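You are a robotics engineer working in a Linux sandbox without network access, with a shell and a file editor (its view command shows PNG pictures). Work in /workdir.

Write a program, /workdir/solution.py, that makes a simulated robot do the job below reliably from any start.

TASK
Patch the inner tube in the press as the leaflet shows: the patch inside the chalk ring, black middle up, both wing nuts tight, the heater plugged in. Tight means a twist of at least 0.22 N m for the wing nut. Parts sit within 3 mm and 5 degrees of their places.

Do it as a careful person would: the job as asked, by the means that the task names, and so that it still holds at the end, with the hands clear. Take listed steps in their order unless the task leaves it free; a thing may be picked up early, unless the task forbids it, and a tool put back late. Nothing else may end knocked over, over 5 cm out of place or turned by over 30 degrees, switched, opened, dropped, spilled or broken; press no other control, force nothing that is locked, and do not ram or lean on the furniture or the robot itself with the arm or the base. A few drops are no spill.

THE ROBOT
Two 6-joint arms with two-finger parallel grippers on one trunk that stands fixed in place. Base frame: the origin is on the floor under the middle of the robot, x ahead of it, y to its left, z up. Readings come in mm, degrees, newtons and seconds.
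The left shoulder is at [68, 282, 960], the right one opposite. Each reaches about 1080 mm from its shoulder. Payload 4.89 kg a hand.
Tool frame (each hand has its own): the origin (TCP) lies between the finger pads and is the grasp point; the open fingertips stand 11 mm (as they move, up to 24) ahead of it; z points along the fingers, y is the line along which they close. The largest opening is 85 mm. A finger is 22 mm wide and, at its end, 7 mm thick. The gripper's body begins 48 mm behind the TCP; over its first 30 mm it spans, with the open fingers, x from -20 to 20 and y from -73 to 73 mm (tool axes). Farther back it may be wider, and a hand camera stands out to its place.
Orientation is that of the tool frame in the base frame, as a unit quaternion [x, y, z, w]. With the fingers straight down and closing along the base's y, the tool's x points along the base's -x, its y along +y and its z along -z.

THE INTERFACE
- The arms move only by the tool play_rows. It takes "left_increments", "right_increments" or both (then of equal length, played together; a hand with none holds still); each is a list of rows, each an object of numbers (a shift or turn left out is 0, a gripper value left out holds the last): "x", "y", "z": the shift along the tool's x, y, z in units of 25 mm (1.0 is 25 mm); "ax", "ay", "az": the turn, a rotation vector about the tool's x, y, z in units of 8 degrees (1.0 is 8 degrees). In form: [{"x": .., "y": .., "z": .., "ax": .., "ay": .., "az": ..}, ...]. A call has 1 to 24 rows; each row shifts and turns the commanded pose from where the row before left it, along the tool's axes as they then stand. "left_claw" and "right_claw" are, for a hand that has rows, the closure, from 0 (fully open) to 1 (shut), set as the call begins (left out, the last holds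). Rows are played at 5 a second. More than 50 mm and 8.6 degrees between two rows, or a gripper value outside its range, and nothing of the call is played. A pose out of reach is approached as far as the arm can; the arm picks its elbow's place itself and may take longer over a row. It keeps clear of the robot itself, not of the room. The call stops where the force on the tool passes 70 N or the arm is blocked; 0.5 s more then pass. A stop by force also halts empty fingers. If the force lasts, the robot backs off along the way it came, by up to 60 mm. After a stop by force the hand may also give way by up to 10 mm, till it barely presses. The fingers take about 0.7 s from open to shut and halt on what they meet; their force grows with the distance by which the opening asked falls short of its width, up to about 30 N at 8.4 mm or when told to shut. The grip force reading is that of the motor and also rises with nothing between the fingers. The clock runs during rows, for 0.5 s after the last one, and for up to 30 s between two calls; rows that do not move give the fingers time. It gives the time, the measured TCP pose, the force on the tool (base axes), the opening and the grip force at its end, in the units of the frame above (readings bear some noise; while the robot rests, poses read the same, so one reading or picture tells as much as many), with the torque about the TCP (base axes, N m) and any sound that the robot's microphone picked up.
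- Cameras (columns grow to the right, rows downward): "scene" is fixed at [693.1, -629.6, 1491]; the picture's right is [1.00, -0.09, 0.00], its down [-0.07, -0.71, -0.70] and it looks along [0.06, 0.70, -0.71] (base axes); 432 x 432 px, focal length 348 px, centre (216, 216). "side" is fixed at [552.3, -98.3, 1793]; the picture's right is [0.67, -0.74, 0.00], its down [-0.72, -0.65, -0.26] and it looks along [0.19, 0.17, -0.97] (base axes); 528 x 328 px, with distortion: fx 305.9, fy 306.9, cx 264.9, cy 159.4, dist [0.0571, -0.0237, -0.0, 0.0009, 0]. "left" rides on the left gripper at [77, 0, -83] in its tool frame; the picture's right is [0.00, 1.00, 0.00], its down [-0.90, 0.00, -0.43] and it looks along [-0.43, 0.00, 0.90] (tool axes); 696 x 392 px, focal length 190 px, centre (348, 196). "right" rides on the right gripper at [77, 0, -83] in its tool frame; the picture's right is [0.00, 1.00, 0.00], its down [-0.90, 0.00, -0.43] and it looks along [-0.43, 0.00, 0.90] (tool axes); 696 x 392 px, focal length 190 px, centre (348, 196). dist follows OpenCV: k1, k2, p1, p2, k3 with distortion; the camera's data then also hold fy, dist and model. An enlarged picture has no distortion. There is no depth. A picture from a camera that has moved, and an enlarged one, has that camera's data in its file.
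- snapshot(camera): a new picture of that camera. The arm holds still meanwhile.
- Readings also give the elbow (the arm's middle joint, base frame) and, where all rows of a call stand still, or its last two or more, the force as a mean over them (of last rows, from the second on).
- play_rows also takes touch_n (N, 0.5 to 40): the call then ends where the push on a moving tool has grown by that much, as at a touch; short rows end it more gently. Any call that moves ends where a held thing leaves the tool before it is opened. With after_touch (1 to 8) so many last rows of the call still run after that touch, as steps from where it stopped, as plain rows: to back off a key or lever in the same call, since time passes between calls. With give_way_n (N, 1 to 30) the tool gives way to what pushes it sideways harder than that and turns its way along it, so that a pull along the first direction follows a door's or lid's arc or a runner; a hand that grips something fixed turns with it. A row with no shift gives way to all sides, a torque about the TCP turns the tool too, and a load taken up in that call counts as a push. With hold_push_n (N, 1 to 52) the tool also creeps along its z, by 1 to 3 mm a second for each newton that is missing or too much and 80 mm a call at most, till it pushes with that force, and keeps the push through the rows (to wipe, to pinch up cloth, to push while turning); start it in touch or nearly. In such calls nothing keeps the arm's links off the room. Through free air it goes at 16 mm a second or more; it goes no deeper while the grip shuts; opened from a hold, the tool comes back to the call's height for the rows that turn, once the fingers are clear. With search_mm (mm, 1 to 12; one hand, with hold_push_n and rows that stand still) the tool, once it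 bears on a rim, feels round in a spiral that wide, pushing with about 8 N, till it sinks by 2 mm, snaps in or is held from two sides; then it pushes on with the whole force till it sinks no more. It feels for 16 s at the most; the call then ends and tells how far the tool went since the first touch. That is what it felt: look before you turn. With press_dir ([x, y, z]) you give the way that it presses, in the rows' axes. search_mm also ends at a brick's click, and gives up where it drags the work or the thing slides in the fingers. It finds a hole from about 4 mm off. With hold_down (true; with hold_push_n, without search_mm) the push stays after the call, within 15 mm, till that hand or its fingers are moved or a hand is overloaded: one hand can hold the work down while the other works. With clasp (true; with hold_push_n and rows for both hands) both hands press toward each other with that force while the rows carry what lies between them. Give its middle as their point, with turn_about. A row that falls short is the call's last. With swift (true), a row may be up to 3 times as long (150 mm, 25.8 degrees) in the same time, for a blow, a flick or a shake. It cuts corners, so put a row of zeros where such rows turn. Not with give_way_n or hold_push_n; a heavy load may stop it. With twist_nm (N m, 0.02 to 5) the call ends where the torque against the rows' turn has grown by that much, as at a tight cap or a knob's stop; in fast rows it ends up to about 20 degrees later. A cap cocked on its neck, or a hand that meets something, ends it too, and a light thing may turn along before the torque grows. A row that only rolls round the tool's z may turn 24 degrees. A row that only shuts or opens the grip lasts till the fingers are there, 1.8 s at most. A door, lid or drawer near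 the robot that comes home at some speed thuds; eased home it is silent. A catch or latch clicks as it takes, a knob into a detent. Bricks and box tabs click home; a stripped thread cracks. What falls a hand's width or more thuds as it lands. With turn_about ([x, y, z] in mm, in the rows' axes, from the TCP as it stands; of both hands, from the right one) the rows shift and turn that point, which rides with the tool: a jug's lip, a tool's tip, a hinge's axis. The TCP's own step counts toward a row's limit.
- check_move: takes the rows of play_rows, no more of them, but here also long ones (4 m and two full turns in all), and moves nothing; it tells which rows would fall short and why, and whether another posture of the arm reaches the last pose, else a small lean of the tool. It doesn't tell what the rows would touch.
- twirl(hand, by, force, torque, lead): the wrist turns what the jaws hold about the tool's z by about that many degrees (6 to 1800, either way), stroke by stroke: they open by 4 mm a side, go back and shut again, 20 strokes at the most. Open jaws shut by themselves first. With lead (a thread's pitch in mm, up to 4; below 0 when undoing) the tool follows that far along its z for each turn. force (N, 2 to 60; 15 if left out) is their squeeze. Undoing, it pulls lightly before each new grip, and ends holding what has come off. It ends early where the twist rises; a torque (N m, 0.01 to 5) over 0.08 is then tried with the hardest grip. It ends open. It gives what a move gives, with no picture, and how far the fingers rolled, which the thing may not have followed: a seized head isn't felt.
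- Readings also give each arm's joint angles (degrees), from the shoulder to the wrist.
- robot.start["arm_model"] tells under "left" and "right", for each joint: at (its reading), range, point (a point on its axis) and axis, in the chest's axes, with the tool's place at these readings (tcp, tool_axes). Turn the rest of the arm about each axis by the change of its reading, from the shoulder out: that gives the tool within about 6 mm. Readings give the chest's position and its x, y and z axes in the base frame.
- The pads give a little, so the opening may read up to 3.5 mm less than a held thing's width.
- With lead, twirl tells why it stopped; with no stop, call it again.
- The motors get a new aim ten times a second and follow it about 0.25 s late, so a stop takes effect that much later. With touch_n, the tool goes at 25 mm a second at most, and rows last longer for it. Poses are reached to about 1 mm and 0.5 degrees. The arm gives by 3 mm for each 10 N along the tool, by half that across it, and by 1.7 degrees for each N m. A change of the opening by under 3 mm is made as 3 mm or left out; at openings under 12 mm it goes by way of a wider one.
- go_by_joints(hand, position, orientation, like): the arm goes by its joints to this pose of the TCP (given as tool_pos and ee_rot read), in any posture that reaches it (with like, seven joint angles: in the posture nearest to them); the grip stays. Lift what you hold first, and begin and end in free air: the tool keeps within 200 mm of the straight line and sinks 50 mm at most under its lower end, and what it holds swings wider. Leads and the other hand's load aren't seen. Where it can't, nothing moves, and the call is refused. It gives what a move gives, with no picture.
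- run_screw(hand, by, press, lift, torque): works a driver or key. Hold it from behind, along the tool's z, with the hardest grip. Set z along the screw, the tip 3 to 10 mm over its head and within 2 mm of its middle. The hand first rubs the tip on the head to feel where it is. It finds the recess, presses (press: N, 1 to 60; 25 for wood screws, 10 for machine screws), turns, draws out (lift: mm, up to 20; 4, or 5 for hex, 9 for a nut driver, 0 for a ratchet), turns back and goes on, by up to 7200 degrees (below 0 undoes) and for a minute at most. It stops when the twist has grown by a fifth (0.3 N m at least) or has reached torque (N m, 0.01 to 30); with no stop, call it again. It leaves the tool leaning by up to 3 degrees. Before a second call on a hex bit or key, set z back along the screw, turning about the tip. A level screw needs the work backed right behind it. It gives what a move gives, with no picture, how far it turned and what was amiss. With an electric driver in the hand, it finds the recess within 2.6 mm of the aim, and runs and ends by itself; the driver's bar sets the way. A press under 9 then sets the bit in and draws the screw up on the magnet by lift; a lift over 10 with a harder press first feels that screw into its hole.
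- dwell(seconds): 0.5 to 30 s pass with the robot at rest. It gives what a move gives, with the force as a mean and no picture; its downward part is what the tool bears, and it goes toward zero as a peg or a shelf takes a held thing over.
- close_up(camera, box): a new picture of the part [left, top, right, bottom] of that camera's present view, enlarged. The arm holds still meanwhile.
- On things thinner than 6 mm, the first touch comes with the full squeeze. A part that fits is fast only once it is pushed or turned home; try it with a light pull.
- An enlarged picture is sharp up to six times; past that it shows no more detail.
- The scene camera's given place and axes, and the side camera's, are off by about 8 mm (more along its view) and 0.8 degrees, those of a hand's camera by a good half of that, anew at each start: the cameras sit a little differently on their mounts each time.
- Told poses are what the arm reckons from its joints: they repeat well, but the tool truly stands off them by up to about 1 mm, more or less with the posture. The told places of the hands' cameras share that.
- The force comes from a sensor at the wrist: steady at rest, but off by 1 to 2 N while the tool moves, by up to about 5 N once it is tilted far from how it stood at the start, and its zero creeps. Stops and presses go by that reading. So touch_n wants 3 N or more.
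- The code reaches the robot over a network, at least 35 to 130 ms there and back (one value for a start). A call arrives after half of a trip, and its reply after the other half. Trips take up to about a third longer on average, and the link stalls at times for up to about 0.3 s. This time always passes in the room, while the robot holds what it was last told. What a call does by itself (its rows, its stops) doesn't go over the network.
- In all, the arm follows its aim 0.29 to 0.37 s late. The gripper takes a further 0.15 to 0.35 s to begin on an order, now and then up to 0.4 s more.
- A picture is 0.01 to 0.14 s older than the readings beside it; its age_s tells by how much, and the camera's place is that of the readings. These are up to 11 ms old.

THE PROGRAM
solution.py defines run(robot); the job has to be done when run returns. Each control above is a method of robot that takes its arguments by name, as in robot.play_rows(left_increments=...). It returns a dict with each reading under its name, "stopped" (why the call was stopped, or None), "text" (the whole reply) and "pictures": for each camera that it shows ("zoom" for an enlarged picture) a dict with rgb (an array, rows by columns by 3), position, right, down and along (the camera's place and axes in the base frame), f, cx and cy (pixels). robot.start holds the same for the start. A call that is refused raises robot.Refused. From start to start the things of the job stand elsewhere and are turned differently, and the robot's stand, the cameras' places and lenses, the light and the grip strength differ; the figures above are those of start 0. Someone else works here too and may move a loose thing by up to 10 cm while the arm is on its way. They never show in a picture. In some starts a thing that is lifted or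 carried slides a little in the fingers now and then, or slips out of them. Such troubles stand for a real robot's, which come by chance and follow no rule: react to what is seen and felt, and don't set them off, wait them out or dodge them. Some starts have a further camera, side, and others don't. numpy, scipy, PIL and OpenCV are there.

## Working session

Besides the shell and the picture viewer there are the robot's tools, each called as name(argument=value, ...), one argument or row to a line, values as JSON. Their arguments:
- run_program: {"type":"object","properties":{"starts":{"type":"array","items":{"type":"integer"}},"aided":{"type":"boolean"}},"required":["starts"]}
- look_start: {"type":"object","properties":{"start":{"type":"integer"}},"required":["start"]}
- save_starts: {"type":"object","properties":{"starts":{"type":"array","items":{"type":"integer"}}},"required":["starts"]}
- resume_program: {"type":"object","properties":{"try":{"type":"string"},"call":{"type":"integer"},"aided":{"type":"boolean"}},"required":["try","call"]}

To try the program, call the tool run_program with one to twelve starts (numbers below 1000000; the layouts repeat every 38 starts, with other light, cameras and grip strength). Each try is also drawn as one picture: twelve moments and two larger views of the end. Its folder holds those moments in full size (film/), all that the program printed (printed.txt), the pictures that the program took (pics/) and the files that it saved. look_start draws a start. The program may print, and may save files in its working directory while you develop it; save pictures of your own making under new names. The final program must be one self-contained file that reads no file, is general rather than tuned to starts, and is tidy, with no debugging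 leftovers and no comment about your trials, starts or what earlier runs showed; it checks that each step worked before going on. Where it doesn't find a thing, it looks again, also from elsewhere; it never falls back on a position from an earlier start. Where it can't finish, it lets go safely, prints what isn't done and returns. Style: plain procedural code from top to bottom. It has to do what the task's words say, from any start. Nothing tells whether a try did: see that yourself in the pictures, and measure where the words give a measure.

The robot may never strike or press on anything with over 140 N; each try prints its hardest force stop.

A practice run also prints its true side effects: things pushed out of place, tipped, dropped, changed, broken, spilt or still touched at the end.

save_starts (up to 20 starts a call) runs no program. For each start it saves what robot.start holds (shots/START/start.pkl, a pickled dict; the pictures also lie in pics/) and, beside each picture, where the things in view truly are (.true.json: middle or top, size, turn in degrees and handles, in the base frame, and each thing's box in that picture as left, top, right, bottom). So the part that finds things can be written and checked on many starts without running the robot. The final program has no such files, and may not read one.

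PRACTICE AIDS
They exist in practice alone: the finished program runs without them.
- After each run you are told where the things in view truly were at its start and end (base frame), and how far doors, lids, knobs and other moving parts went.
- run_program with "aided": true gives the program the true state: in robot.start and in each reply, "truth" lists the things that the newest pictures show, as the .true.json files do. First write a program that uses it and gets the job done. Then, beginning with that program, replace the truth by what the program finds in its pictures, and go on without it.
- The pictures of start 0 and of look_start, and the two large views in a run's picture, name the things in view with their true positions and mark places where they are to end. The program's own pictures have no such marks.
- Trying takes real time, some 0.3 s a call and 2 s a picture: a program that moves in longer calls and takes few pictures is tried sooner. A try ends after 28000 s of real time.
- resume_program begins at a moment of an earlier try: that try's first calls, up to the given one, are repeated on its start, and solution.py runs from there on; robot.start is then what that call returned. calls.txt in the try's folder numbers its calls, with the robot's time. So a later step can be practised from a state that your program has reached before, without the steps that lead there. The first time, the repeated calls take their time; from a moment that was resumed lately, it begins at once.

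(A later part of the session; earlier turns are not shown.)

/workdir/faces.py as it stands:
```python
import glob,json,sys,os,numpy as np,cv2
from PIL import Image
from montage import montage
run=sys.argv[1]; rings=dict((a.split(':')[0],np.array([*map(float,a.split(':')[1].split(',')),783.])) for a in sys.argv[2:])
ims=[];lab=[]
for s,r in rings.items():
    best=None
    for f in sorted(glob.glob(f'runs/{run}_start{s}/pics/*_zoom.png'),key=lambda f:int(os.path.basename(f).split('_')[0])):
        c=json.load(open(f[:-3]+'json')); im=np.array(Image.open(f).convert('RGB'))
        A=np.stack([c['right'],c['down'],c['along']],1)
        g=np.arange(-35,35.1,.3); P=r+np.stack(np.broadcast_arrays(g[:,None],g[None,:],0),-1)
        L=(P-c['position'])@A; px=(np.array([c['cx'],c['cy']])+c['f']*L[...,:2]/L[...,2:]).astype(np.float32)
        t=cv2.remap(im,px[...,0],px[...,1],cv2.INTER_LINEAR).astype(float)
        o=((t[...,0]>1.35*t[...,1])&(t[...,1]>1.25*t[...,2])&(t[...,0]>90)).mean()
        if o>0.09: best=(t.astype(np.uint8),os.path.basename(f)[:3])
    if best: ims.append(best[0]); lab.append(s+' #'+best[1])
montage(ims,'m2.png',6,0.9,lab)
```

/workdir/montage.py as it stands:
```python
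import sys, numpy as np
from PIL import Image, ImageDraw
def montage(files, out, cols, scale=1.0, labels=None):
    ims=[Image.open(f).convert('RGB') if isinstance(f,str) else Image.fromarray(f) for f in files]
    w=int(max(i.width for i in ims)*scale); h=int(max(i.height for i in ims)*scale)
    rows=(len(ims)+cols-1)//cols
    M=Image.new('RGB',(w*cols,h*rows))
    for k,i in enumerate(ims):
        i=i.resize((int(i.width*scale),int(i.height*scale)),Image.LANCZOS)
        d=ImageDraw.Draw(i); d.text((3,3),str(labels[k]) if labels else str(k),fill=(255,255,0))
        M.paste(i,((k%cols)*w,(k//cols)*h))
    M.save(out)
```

View /workdir/m2.png

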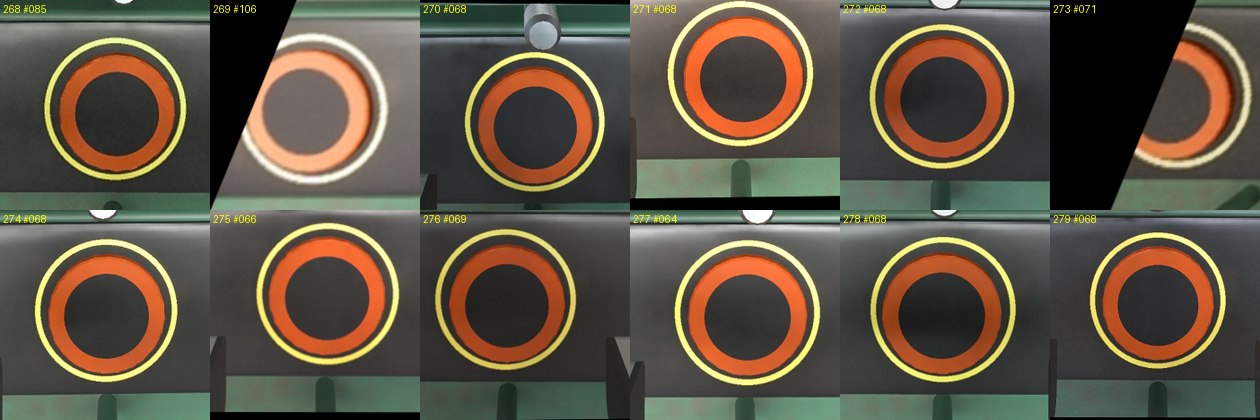

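run_program(
  starts=[280,281,282,283,284,285,286,287,288,289,290,291],
)

```text
start 280: the program ran to its end; ended at 772 s after 425 calls; force stops 0; side effects: none; picture: runs/140_start280/film.png
truly, at the start (base frame, mm): rubber patch middle [679.0, 35.0, 761.0], turned -103.0 degrees; round mould plate middle [901.0, 119.0, 744.0], turned -44.0 degrees; heater block middle [819.0, 330.0, 762.0], turned 128.0 degrees; clamp bar middle [864.0, -338.0, 745.0], turned 10.0 degrees; wing nut middle [745.0, -174.0, 750.0], turned 151.0 degrees; wing nut middle [715.0, -86.0, 750.0], turned -111.0 degrees; heater plug middle [958.0, -184.0, 749.0], turned 84.0 degrees; patch rest middle [679.0, 35.0, 750.0], turned -103.0 degrees; blue lead middle [729.0, 461.0, 743.0]; blue plug middle [826.0, 438.0, 746.0], turned -90.0 degrees; blue plug middle [826.0, 484.0, 746.0], turned -90.0 degrees
truly, at the end (base frame, mm): rubber patch middle [840.0, -65.0, 781.0], turned -125.0 degrees; round mould plate middle [841.0, -66.0, 787.0], turned -8.0 degrees; heater block middle [841.0, -66.0, 813.0], turned 90.0 degrees; clamp bar middle [840.0, -66.0, 822.0], turned 90.0 degrees; wing nut middle [894.0, -65.0, 837.0], turned 157.0 degrees; wing nut middle [786.0, -65.0, 837.0], turned 163.0 degrees; heater plug middle [840.0, -66.0, 848.0], turned 0.0 degrees; blue lead middle [729.0, 461.0, 743.0]; orange lead middle [729.0, 559.0, 743.0]

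start 281: the program ran to its end; ended at 732 s after 416 calls; force stops 0; side effects: none; picture: runs/140_start281/film.png
truly, at the start (base frame, mm): rubber patch middle [677.0, 23.0, 761.0], turned -68.0 degrees; round mould plate middle [686.0, 110.0, 744.0], turned -91.0 degrees; heater block middle [696.0, 246.0, 762.0], turned -3.0 degrees; clamp bar middle [715.0, -394.0, 745.0], turned -70.0 degrees; wing nut middle [624.0, -145.0, 750.0], turned 112.0 degrees; wing nut middle [641.0, -81.0, 750.0], turned 138.0 degrees; heater plug middle [909.0, -248.0, 749.0], turned 88.0 degrees; patch rest middle [677.0, 23.0, 750.0], turned -68.0 degrees; blue lead middle [679.0, 411.0, 743.0]; blue plug middle [776.0, 388.0, 746.0], turned -90.0 degrees; blue plug middle [776.0, 434.0, 746.0], turned -90.0 degrees
truly, at the end (base frame, mm): rubber patch middle [791.0, -115.0, 781.0], turned -90.0 degrees; round mould plate middle [790.0, -115.0, 787.0], turned -118.0 degrees; heater block middle [790.0, -116.0, 813.0], turned 90.0 degrees; clamp bar middle [791.0, -115.0, 822.0], turned -90.0 degrees; wing nut middle [736.0, -115.0, 837.0], turned 172.0 degrees; wing nut middle [844.0, -115.0, 837.0], turned 158.0 degrees; heater plug middle [790.0, -116.0, 848.0], turned 0.0 degrees; blue lead middle [679.0, 411.0, 743.0]; orange lead middle [679.0, 509.0, 743.0]; blue plug middle [776.0, 434.0, 746.0], turned -90.0 degrees; orange plug middle [776.0, 486.0, 746.0], turned -90.0 degrees

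start 282: the program ran to its end; ended at 814 s after 496 calls; force stops 0; side effects: none; picture: runs/140_start282/film.png
truly, at the start (base frame, mm): rubber patch middle [584.0, 5.0, 761.0], turned -85.0 degrees; round mould plate middle [749.0, -279.0, 744.0], turned -30.0 degrees; heater block middle [631.0, 167.0, 762.0], turned -179.0 degrees; clamp bar middle [747.0, -410.0, 745.0], turned 138.0 degrees; wing nut middle [613.0, -118.0, 750.0], turned -83.0 degrees; wing nut middle [612.0, -358.0, 750.0], turned 147.0 degrees; heater plug middle [836.0, -266.0, 749.0], turned 92.0 degrees; patch rest middle [584.0, 5.0, 750.0], turned -85.0 degrees; blue lead middle [629.0, 411.0, 743.0]; blue plug middle [726.0, 388.0, 746.0], turned -90.0 degrees
truly, at the end (base frame, mm): rubber patch middle [740.0, -114.0, 781.0], turned -109.0 degrees; round mould plate middle [740.0, -114.0, 787.0], turned -61.0 degrees; heater block middle [740.0, -115.0, 813.0], turned 90.0 degrees; clamp bar middle [740.0, -115.0, 822.0], turned 90.0 degrees; wing nut middle [686.0, -115.0, 837.0], turned -15.0 degrees; wing nut middle [794.0, -115.0, 837.0], turned 158.0 degrees; heater plug middle [740.0, -115.0, 848.0], turned 0.0 degrees; blue lead middle [629.0, 411.0, 743.0]; orange lead middle [629.0, 509.0, 743.0]; blue plug middle [726.0, 434.0, 746.0], turned -90.0 degrees; orange plug middle [726.0, 486.0, 746.0], turned -90.0 degrees; blue plug middle [726.0, 388.0, 746.0], turned -90.0 degrees; orange plug middle [726.0, 532.0, 746.0], turned -90.0 degrees; purple plug middle [726.0, 584.0, 746.0], turned -90.0 degrees

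start 283: the program ran to its end; ended at 853 s after 481 calls; force stops 0; side effects: none; picture: runs/140_start283/film.png
truly, at the start (base frame, mm): rubber patch middle [666.0, 31.0, 761.0], turned -100.0 degrees; round mould plate middle [695.0, 260.0, 744.0], turned 18.0 degrees; heater block middle [816.0, 305.0, 762.0], turned -81.0 degrees; clamp bar middle [977.0, -344.0, 745.0], turned 72.0 degrees; wing nut middle [811.0, -357.0, 750.0], turned -45.0 degrees; wing nut middle [675.0, -197.0, 750.0], turned -76.0 degrees; heater plug middle [961.0, -153.0, 749.0], turned 83.0 degrees; patch rest middle [666.0, 31.0, 750.0], turned -100.0 degrees
truly, at the end (base frame, mm): rubber patch middle [841.0, -15.0, 781.0], turned -122.0 degrees; round mould plate middle [840.0, -16.0, 787.0], turned 23.0 degrees; heater block middle [840.0, -15.0, 813.0], turned -90.0 degrees; clamp bar middle [840.0, -15.0, 822.0], turned 90.0 degrees; wing nut middle [786.0, -15.0, 837.0], turned -21.0 degrees; wing nut middle [894.0, -15.0, 837.0], turned 168.0 degrees; heater plug middle [840.0, -15.0, 848.0], turned 0.0 degrees; blue lead middle [729.0, 511.0, 743.0]; orange lead middle [729.0, 609.0, 743.0]

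start 284: the program ran to its end; ended at 843 s after 491 calls; force stops 0; side effects: none; picture: runs/140_start284/film.png
truly, at the start (base frame, mm): rubber patch middle [785.0, -13.0, 761.0], turned -111.0 degrees; round mould plate middle [911.0, 73.0, 744.0], turned 43.0 degrees; heater block middle [808.0, 182.0, 762.0], turned -93.0 degrees; clamp bar middle [952.0, -469.0, 745.0], turned -101.0 degrees; wing nut middle [748.0, -307.0, 750.0], turned 177.0 degrees; wing nut middle [745.0, -181.0, 750.0], turned -97.0 degrees; heater plug middle [1005.0, -309.0, 749.0], turned 87.0 degrees
truly, at the end (base frame, mm): rubber patch middle [890.0, -165.0, 781.0], turned -130.0 degrees; round mould plate middle [890.0, -165.0, 787.0], turned 17.0 degrees; heater block middle [890.0, -165.0, 813.0], turned -90.0 degrees; clamp bar middle [890.0, -164.0, 822.0], turned -90.0 degrees; wing nut middle [836.0, -165.0, 837.0], turned 157.0 degrees; wing nut middle [944.0, -165.0, 837.0], turned 168.0 degrees; heater plug middle [889.0, -165.0, 848.0], turned 0.0 degrees; orange lead middle [779.0, 459.0, 743.0]

start 285: the program ran to its end; ended at 773 s after 436 calls; force stops 0; side effects: none; picture: runs/140_start285/film.png
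truly, at the start (base frame, mm): rubber patch middle [696.0, 18.0, 761.0], turned -81.0 degrees; round mould plate middle [630.0, -128.0, 744.0], turned 136.0 degrees; heater block middle [720.0, 168.0, 762.0], turned 110.0 degrees; clamp bar middle [716.0, -457.0, 745.0], turned 84.0 degrees; wing nut middle [703.0, -345.0, 750.0], turned -30.0 degrees; wing nut middle [660.0, -285.0, 750.0], turned -54.0 degrees; heater plug middle [899.0, -240.0, 749.0], turned 96.0 degrees; patch rest middle [696.0, 18.0, 750.0], turned -81.0 degrees
truly, at the end (base frame, mm): rubber patch middle [791.0, -164.0, 781.0], turned -103.0 degrees; round mould plate middle [791.0, -165.0, 787.0], turned 123.0 degrees; heater block middle [790.0, -165.0, 813.0], turned 90.0 degrees; clamp bar middle [790.0, -165.0, 822.0], turned 90.0 degrees; wing nut middle [844.0, -165.0, 837.0], turned -42.0 degrees; wing nut middle [736.0, -165.0, 837.0], turned -36.0 degrees; heater plug middle [789.0, -165.0, 848.0], turned 0.0 degrees; orange lead middle [679.0, 459.0, 743.0]; blue lead middle [679.0, 361.0, 743.0]; orange plug middle [776.0, 436.0, 746.0], turned -90.0 degrees; orange plug middle [776.0, 482.0, 746.0], turned -90.0 degrees

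start 286: the program ran to its end; ended at 822 s after 477 calls; force stops 0; side effects: none; picture: runs/140_start286/film.png
truly, at the start (base frame, mm): rubber patch middle [587.0, 115.0, 761.0], turned -58.0 degrees; round mould plate middle [684.0, 71.0, 744.0], turned 0.0 degrees; heater block middle [660.0, 243.0, 762.0], turned -126.0 degrees; clamp bar middle [605.0, -115.0, 745.0], turned -27.0 degrees; wing nut middle [853.0, -267.0, 748.0], turned 32.0 degrees; wing nut middle [574.0, -319.0, 750.0], turned 70.0 degrees; heater plug middle [858.0, -194.0, 749.0], turned 87.0 degrees; blue plug middle [726.0, 438.0, 746.0], turned -90.0 degrees; patch rest middle [587.0, 115.0, 750.0], turned -58.0 degrees; blue lead middle [629.0, 461.0, 743.0]; blue plug middle [726.0, 484.0, 746.0], turned -90.0 degrees; orange plug middle [726.0, 536.0, 746.0], turned -90.0 degrees; orange lead middle [629.0, 559.0, 743.0]; orange plug middle [726.0, 582.0, 746.0], turned -90.0 degrees
truly, at the end (base frame, mm): rubber patch middle [740.0, -65.0, 781.0], turned -97.0 degrees; round mould plate middle [740.0, -64.0, 787.0], turned 6.0 degrees; heater block middle [741.0, -65.0, 813.0], turned -90.0 degrees; clamp bar middle [740.0, -65.0, 822.0], turned -90.0 degrees; wing nut middle [686.0, -65.0, 837.0], turned 169.0 degrees; wing nut middle [794.0, -65.0, 837.0], turned -21.0 degrees; heater plug middle [741.0, -65.0, 848.0], turned -1.0 degrees; blue lead middle [629.0, 461.0, 743.0]; orange lead middle [629.0, 559.0, 743.0]; blue plug middle [726.0, 438.0, 746.0], turned -90.0 degrees; blue plug middle [726.0, 484.0, 746.0], turned -90.0 degrees; orange plug middle [726.0, 536.0, 746.0], turned -90.0 degrees; orange plug middle [726.0,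 582.0, 746.0], turned -90.0 degrees

start 287: the program ran to its end; ended at 886 s after 450 calls; force stops 0; side effects: none; picture: runs/140_start287/film.png
truly, at the start (base frame, mm): rubber patch middle [685.0, 132.0, 761.0], turned -73.0 degrees; round mould plate middle [735.0, 271.0, 744.0], turned -43.0 degrees; heater block middle [656.0, 404.0, 762.0], turned 24.0 degrees; clamp bar middle [793.0, -265.0, 745.0], turned 85.0 degrees; wing nut middle [707.0, -3.0, 750.0], turned -170.0 degrees; wing nut middle [691.0, -149.0, 750.0], turned -92.0 degrees; heater plug middle [999.0, -81.0, 749.0], turned 86.0 degrees; patch rest middle [685.0, 132.0, 750.0], turned -73.0 degrees; blue lead middle [729.0, 561.0, 743.0]
truly, at the end (base frame, mm): rubber patch middle [841.0, 35.0, 781.0], turned -111.0 degrees; round mould plate middle [841.0, 35.0, 787.0], turned -41.0 degrees; heater block middle [840.0, 35.0, 813.0], turned 90.0 degrees; clamp bar middle [841.0, 34.0, 822.0], turned 90.0 degrees; wing nut middle [786.0, 35.0, 837.0], turned 157.0 degrees; wing nut middle [894.0, 35.0, 837.0], turned -16.0 degrees; heater plug middle [840.0, 34.0, 848.0], turned 0.0 degrees; blue lead middle [729.0, 561.0, 743.0]

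start 288: the program ran to its end; ended at 936 s after 598 calls; force stops 0; side effects: none; picture: runs/140_start288/film.png
truly, at the start (base frame, mm): rubber patch middle [529.0, -54.0, 761.0], turned -111.0 degrees; round mould plate middle [658.0, 186.0, 744.0], turned -154.0 degrees; heater block middle [626.0, 61.0, 762.0], turned -178.0 degrees; clamp bar middle [589.0, -402.0, 745.0], turned -98.0 degrees; wing nut middle [568.0, -203.0, 750.0], turned 9.0 degrees; wing nut middle [562.0, -156.0, 750.0], turned 92.0 degrees; heater plug middle [836.0, -228.0, 749.0], turned 80.0 degrees; patch rest middle [529.0, -54.0, 750.0], turned -111.0 degrees; blue lead middle [579.0, 411.0, 743.0]; blue plug middle [676.0, 388.0, 746.0], turned -90.0 degrees
truly, at the end (base frame, mm): rubber patch middle [690.0, -115.0, 781.0], turned -133.0 degrees; round mould plate middle [691.0, -115.0, 787.0], turned 166.0 degrees; heater block middle [690.0, -115.0, 813.0], turned 89.0 degrees; clamp bar middle [690.0, -116.0, 822.0], turned -90.0 degrees; wing nut middle [636.0, -115.0, 837.0], turned -12.0 degrees; wing nut middle [744.0, -115.0, 837.0], turned -20.0 degrees; heater plug middle [690.0, -115.0, 848.0], turned 0.0 degrees; blue lead middle [579.0, 411.0, 743.0]; orange lead middle [579.0, 509.0, 743.0]; blue plug middle [676.0, 434.0, 746.0], turned -90.0 degrees; orange plug middle [676.0, 486.0, 746.0], turned -90.0 degrees; blue plug middle [676.0, 388.0, 746.0], turned -90.0 degrees; orange plug middle [676.0, 532.0, 746.0], turned -90.0 degrees; purple plug middle [676.0, 584.0, 746.0], turned -90.0 degrees

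start 289: the program ran to its end; ended at 1166 s after 571 calls; force stops 0; side effects: none; picture: runs/140_start289/film.png
truly, at the start (base frame, mm): rubber patch middle [663.0, 135.0, 761.0], turned -94.0 degrees; round mould plate middle [629.0, 0.0, 744.0], turned -140.0 degrees; heater block middle [701.0, 261.0, 762.0], turned 169.0 degrees; clamp bar middle [784.0, -217.0, 745.0], turned 164.0 degrees; wing nut middle [621.0, -141.0, 750.0], turned 29.0 degrees; wing nut middle [651.0, -75.0, 750.0], turned -19.0 degrees; heater plug middle [945.0, -96.0, 749.0], turned 81.0 degrees; patch rest middle [663.0, 135.0, 750.0], turned -94.0 degrees; blue lead middle [679.0, 511.0, 743.0]
truly, at the end (base frame, mm): rubber patch middle [791.0, -15.0, 781.0], turned -128.0 degrees; round mould plate middle [791.0, -15.0, 787.0], turned -164.0 degrees; heater block middle [791.0, -15.0, 813.0], turned 90.0 degrees; clamp bar middle [791.0, -16.0, 822.0], turned 90.0 degrees; wing nut middle [844.0, -15.0, 837.0], turned -26.0 degrees; wing nut middle [736.0, -15.0, 837.0], turned -11.0 degrees; heater plug middle [791.0, -15.0, 848.0], turned 0.0 degrees; blue lead middle [679.0, 511.0, 743.0]; orange lead middle [679.0, 609.0, 743.0]

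start 290: the program ran to its end; ended at 888 s after 504 calls; force stops 0; side effects: none; picture: runs/140_start290/film.png
truly, at the start (base frame, mm): rubber patch middle [602.0, 184.0, 761.0], turned -115.0 degrees; round mould plate middle [691.0, -131.0, 744.0], turned 161.0 degrees; heater block middle [678.0, 373.0, 762.0], turned 164.0 degrees; clamp bar middle [633.0, -233.0, 745.0], turned -60.0 degrees; wing nut middle [571.0, 89.0, 750.0], turned -113.0 degrees; wing nut middle [539.0, -18.0, 750.0], turned -111.0 degrees; heater plug middle [862.0, -116.0, 749.0], turned 97.0 degrees; patch rest middle [602.0, 184.0, 750.0], turned -115.0 degrees; blue plug middle [726.0, 538.0, 746.0], turned -90.0 degrees; blue lead middle [629.0, 561.0, 743.0]; blue plug middle [726.0, 584.0, 746.0], turned -90.0 degrees; orange plug middle [726.0, 636.0, 746.0], turned -90.0 degrees
truly, at the end (base frame, mm): rubber patch middle [741.0, 35.0, 781.0], turned -153.0 degrees; round mould plate middle [740.0, 35.0, 787.0], turned 114.0 degrees; heater block middle [740.0, 35.0, 813.0], turned 90.0 degrees; clamp bar middle [740.0, 35.0, 822.0], turned -90.0 degrees; wing nut middle [686.0, 35.0, 837.0], turned 166.0 degrees; wing nut middle [794.0, 35.0, 837.0], turned 155.0 degrees; heater plug middle [739.0, 35.0, 848.0], turned 0.0 degrees; blue lead middle [629.0, 561.0, 743.0]; orange lead middle [629.0, 659.0, 743.0]; blue plug middle [726.0, 538.0, 746.0], turned -90.0 degrees; blue plug middle [726.0, 584.0, 746.0], turned -90.0 degrees; patch rest middle [602.0, 184.0, 750.0], turned -115.0 degrees

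start 291: the program ran to its end; ended at 779 s after 445 calls; force stops 0; side effects: none; picture: runs/140_start291/film.png
truly, at the start (base frame, mm): rubber patch middle [565.0, 199.0, 761.0], turned -87.0 degrees; round mould plate middle [693.0, 258.0, 744.0], turned 62.0 degrees; heater block middle [667.0, 432.0, 762.0], turned -91.0 degrees; clamp bar middle [606.0, -113.0, 745.0], turned -7.0 degrees; wing nut middle [625.0, 41.0, 750.0], turned -90.0 degrees; wing nut middle [612.0, -273.0, 750.0], turned -16.0 degrees; heater plug middle [862.0, -117.0, 749.0], turned 93.0 degrees; blue plug middle [726.0, 538.0, 746.0], turned -90.0 degrees; blue lead middle [629.0, 561.0, 743.0]; blue plug middle [726.0, 584.0, 746.0], turned -90.0 degrees; orange plug middle [726.0, 636.0, 746.0], turned -90.0 degrees; orange lead middle [629.0, 659.0, 743.0]; orange plug middle [726.0, 682.0, 746.0], turned -90.0 degrees; patch rest middle [565.0, 199.0, 750.0], turned -87.0 degrees; purple plug middle [726.0, 734.0, 746.0], turned -90.0 degrees
truly, at the end (base frame, mm): rubber patch middle [741.0, 36.0, 781.0], turned -124.0 degrees; round mould plate middle [742.0, 35.0, 787.0], turned 66.0 degrees; heater block middle [740.0, 35.0, 813.0], turned -90.0 degrees; clamp bar middle [740.0, 35.0, 822.0], turned -90.0 degrees; wing nut middle [794.0, 35.0, 837.0], turned 151.0 degrees; wing nut middle [686.0, 35.0, 837.0], turned -1.0 degrees; heater plug middle [740.0, 35.0, 848.0], turned 0.0 degrees; blue lead middle [629.0, 561.0, 743.0]; orange lead middle [629.0, 659.0, 743.0]; blue plug middle [726.0, 538.0, 746.0], turned -90.0 degrees; patch rest middle [565.0, 199.0, 750.0], turned -87.0 degrees; blue plug middle [726.0, 584.0, 746.0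], turned -90.0 degrees
```

```bash
cd /workdir && wc -c runs/140_*/printed.txt | tail -1; for d in runs/139_* runs/140_*; do echo -n "${d#*start}:$(grep -c close_up $d/calls.txt) "; done; echo
python3 faces.py 140 280:840,-65 281:790,-115 282:740,-115 283:840,-15 284:890,-165 285:790,-165 286:740,-65 287:840,35 288:690,-115 289:790,-15 290:740,35 291:740,35
python3 - <<'EOF'
import glob,os
from montage import montage
for s,out in (('288','m3.png'),('289','m4.png')):
    F=sorted(glob.glob(f'runs/140_start{s}/pics/*_zoom.png'),key=lambda f:int(os.path.basename(f).split('_')[0]))[14:]
    montage(F,out,7,0.3,[os.path.basename(f)[:3] for f in F])
EOF
cmp solution.py final_v13.py && cmp solution.py runs/140_start291/solution.py && echo same
```

```text
0 total
268:46 269:56 270:43 271:41 272:44 273:41 274:41 275:43 276:43 277:41 278:44 279:43 280:44 281:41 282:53 283:50 284:50 285:43 286:49 287:46 288:55 289:72 290:53 291:42 
same
```

View /workdir/m2.png

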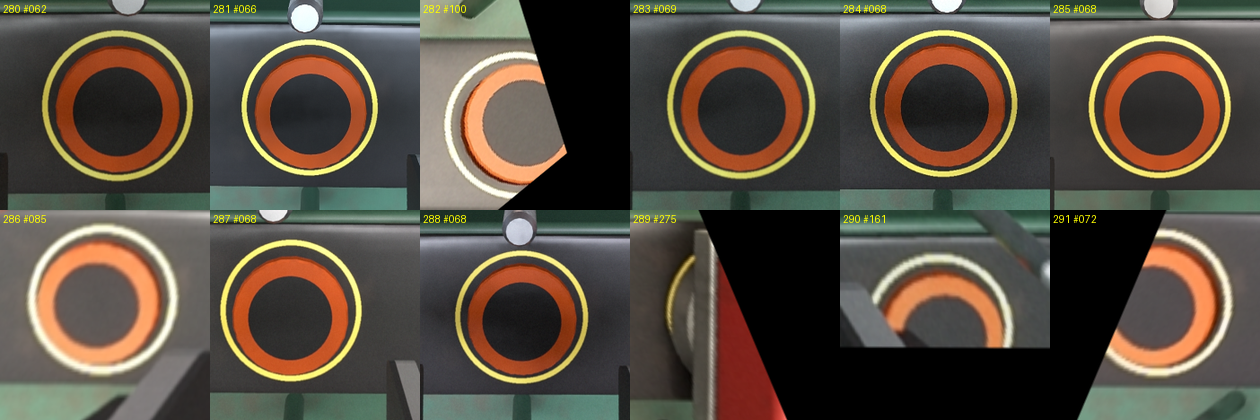

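View /workdir/m3.png

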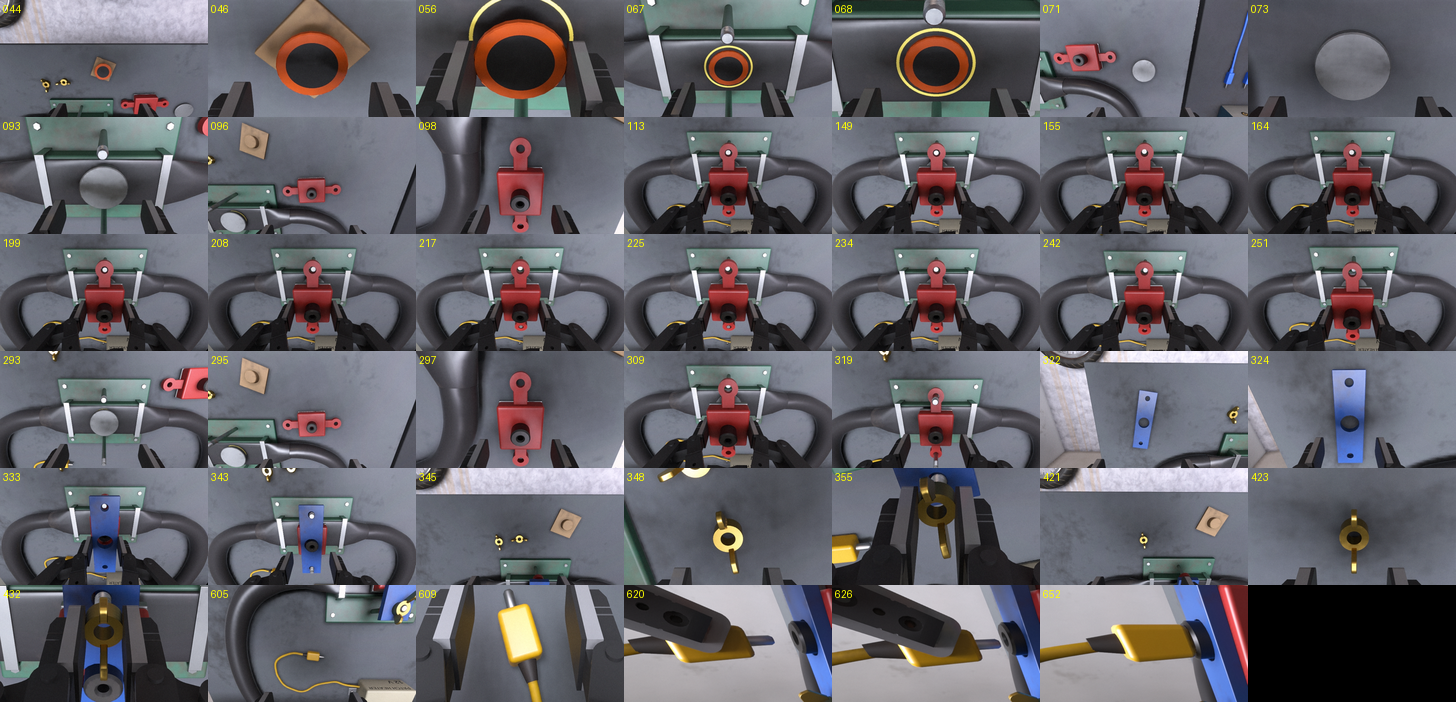

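View /workdir/m4.png

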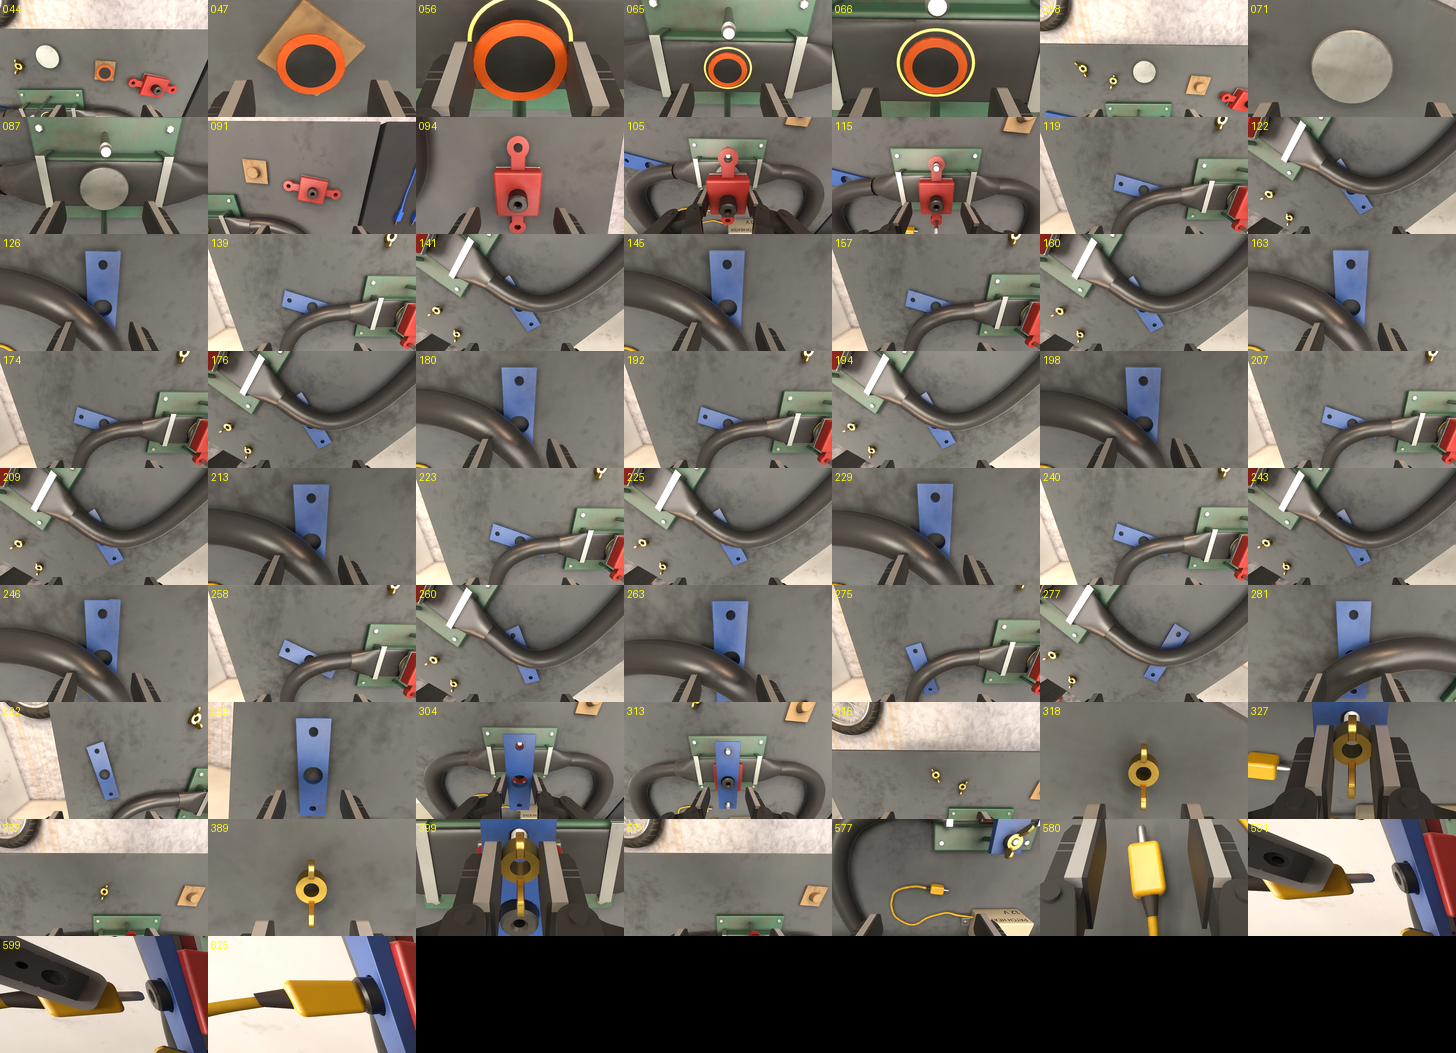

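```bash
cd /workdir && python3 - <<'EOF'
import glob,os
from montage import montage
def pics(s):
    d=glob.glob(f'runs/1[34][90]_start{s}')[0]
    F=sorted(glob.glob(d+'/pics/*_zoom.png'),key=lambda f:int(os.path.basename(f).split('_')[0]))[14:]
    return F,[s+' '+os.path.basename(f)[:3] for f in F]
for group,out in ((('268','269'),'m1.png'),(('282','283'),'m2.png'),(('284','286'),'m3.png'),(('287','290'),'m4.png')):
    F=[];L=[]
    for s in group:
        f,l=pics(s);F+=f;L+=l
    montage(F,out,8,0.28,L)
EOF
```

```text
(no output)
```

View /workdir/m1.png

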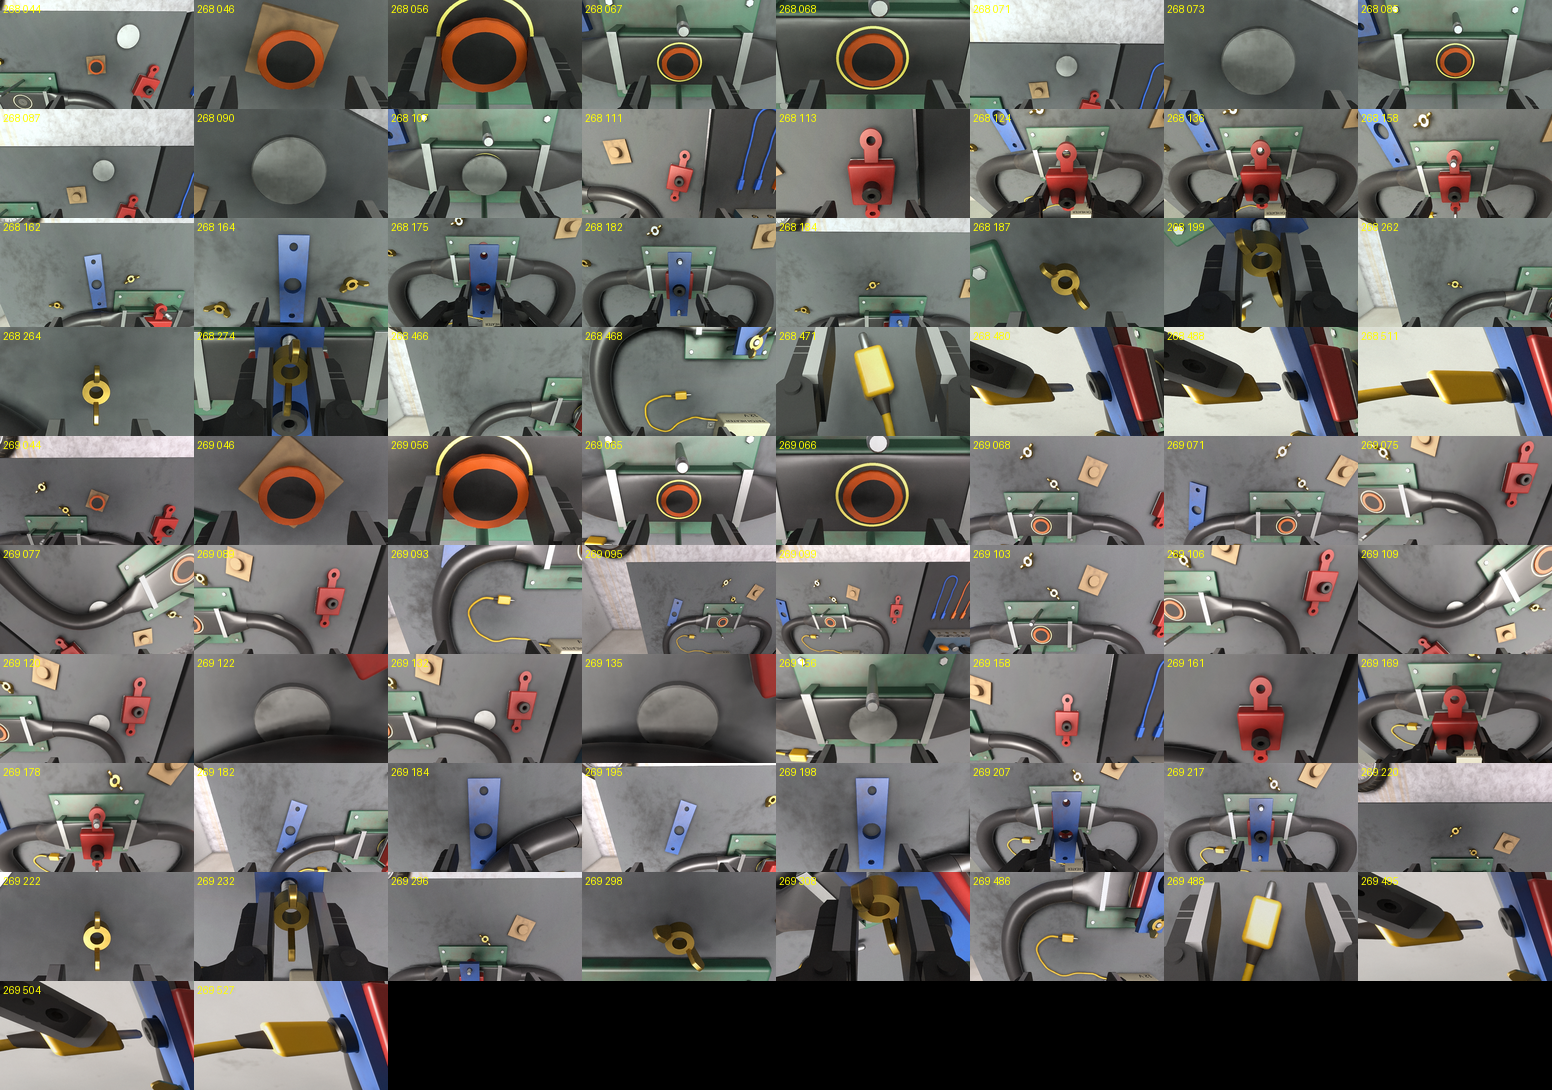

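View /workdir/m2.png

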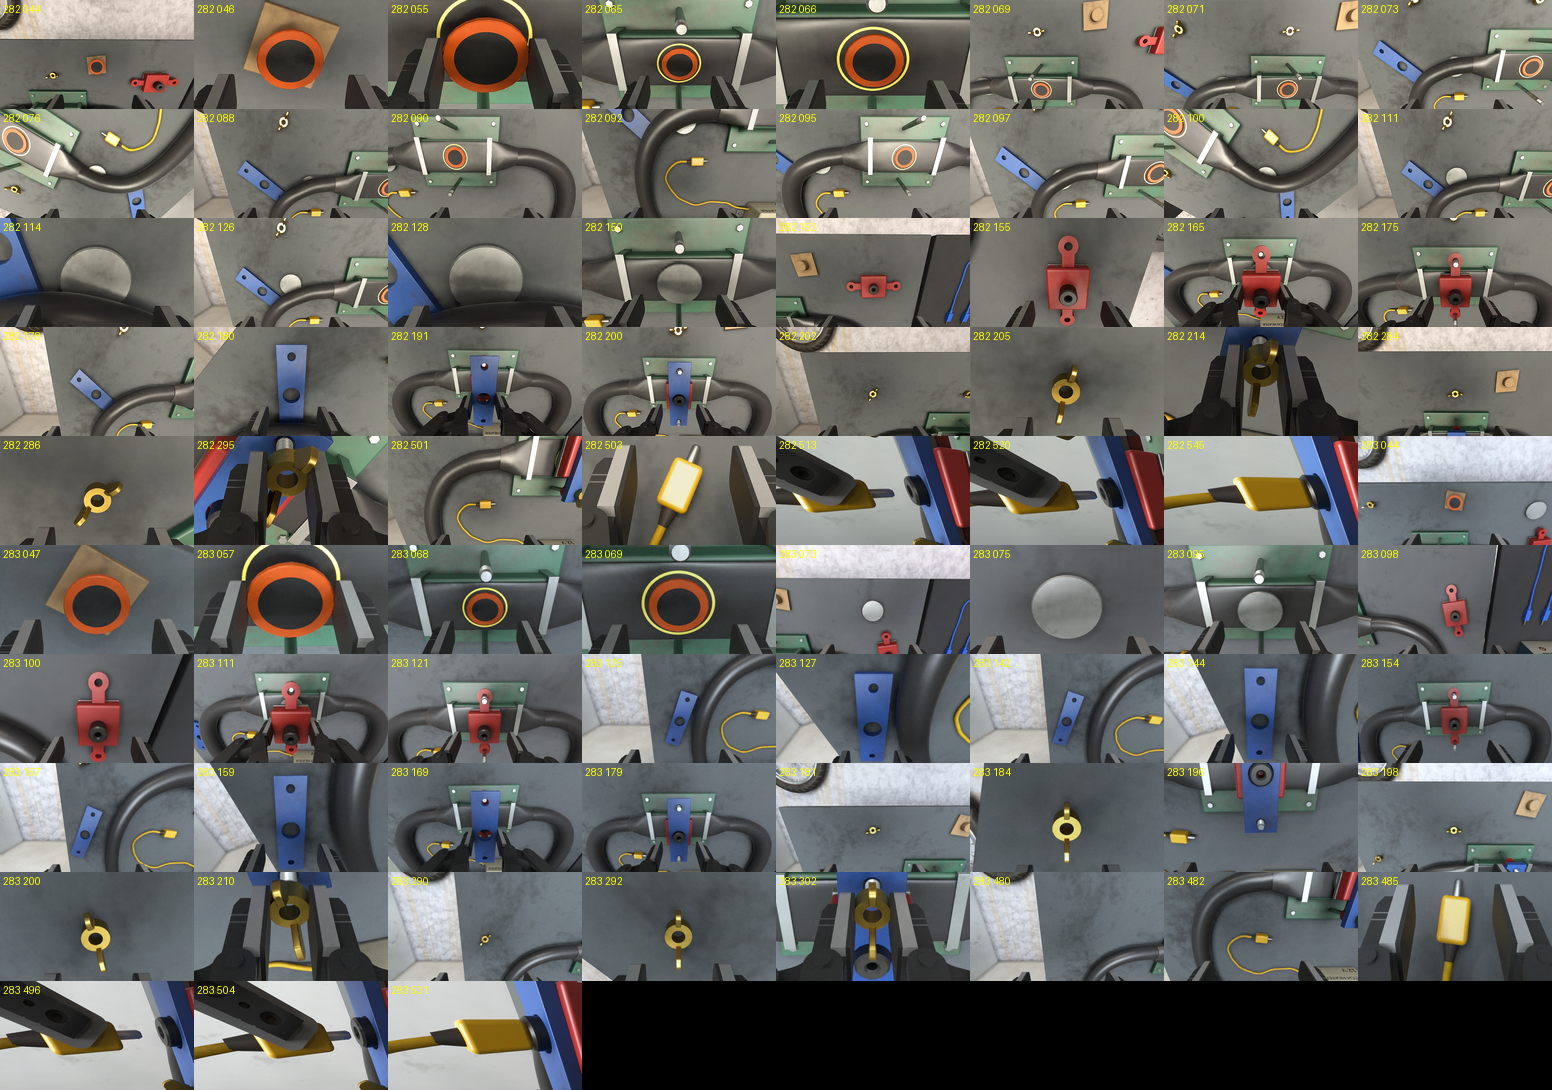

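View /workdir/m3.png

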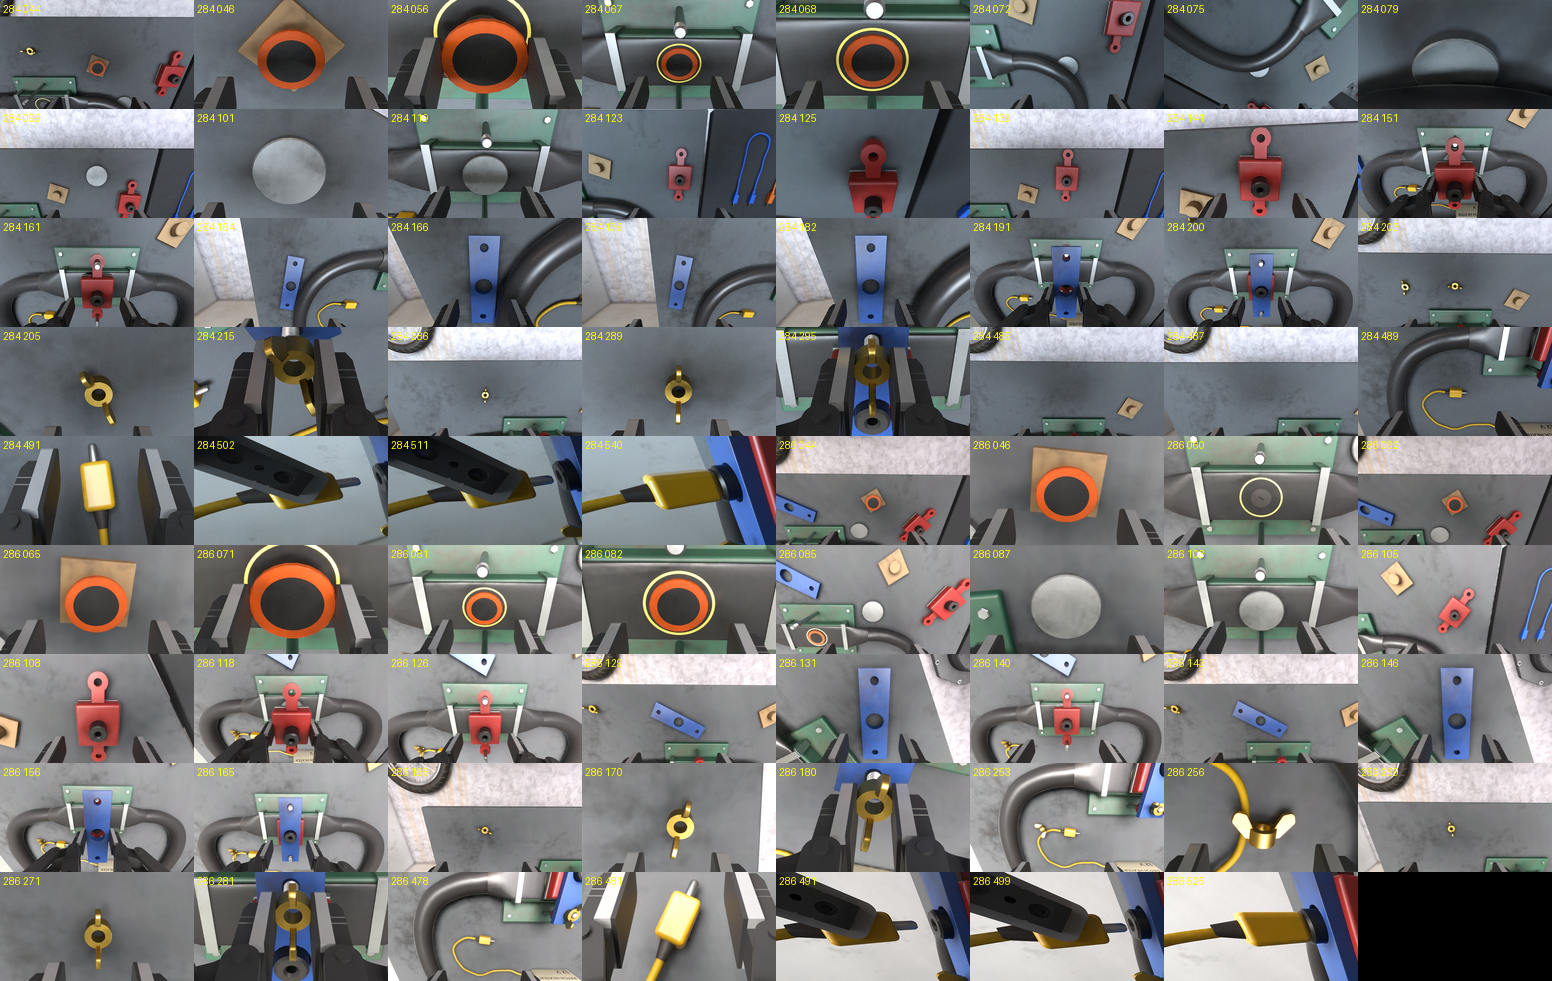

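View /workdir/m4.png

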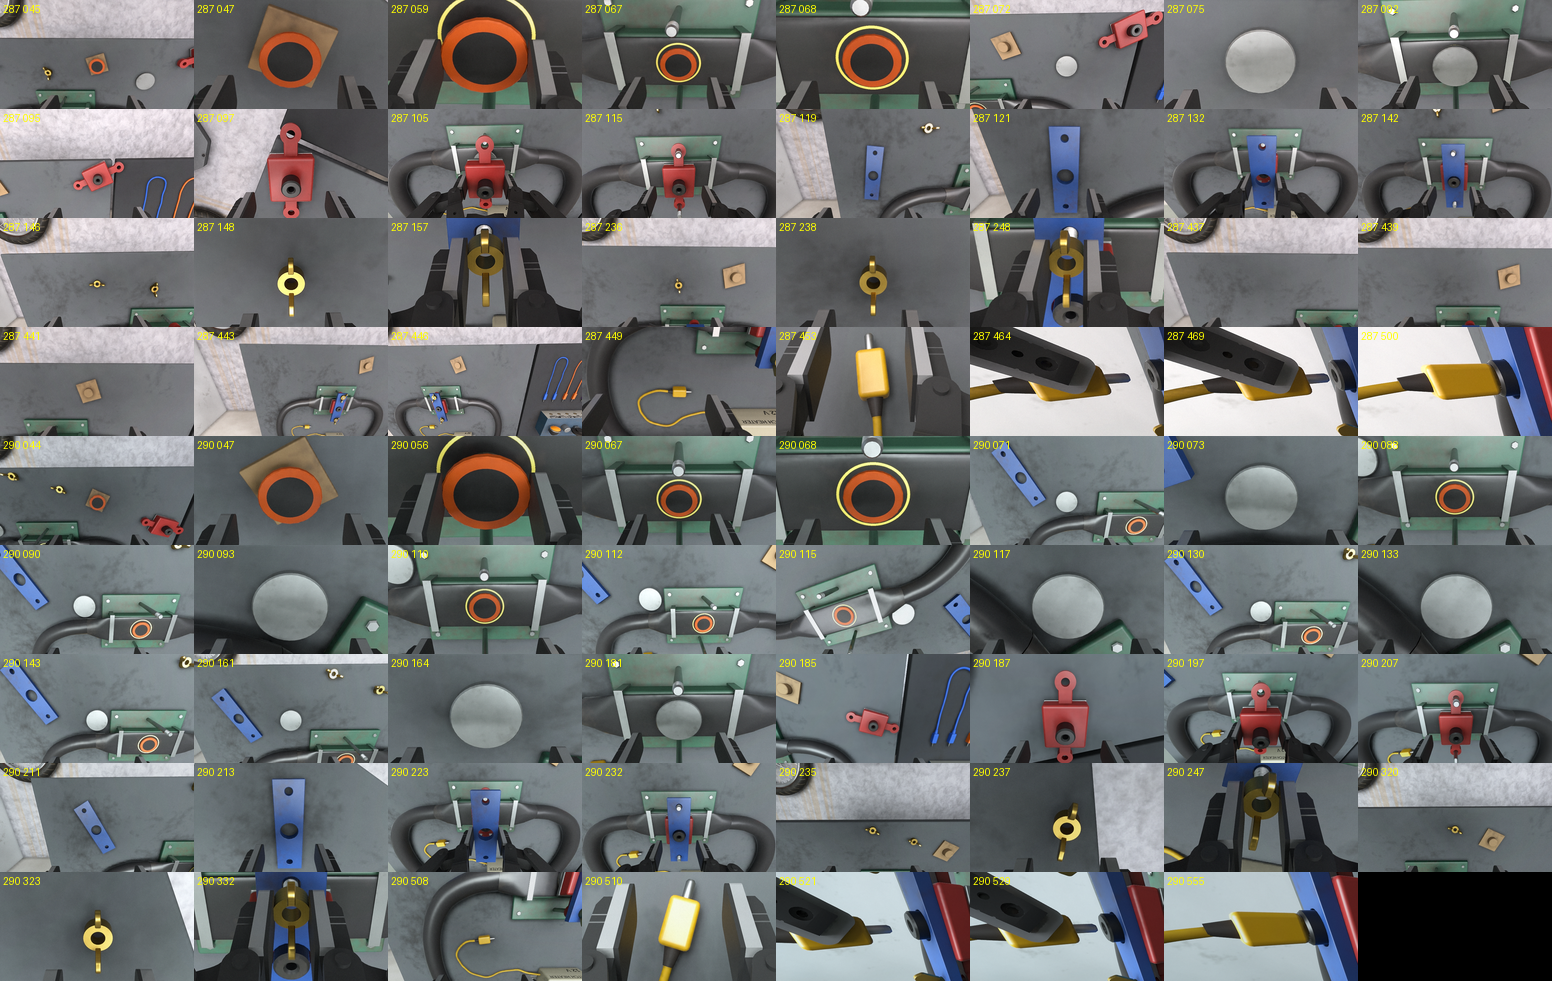

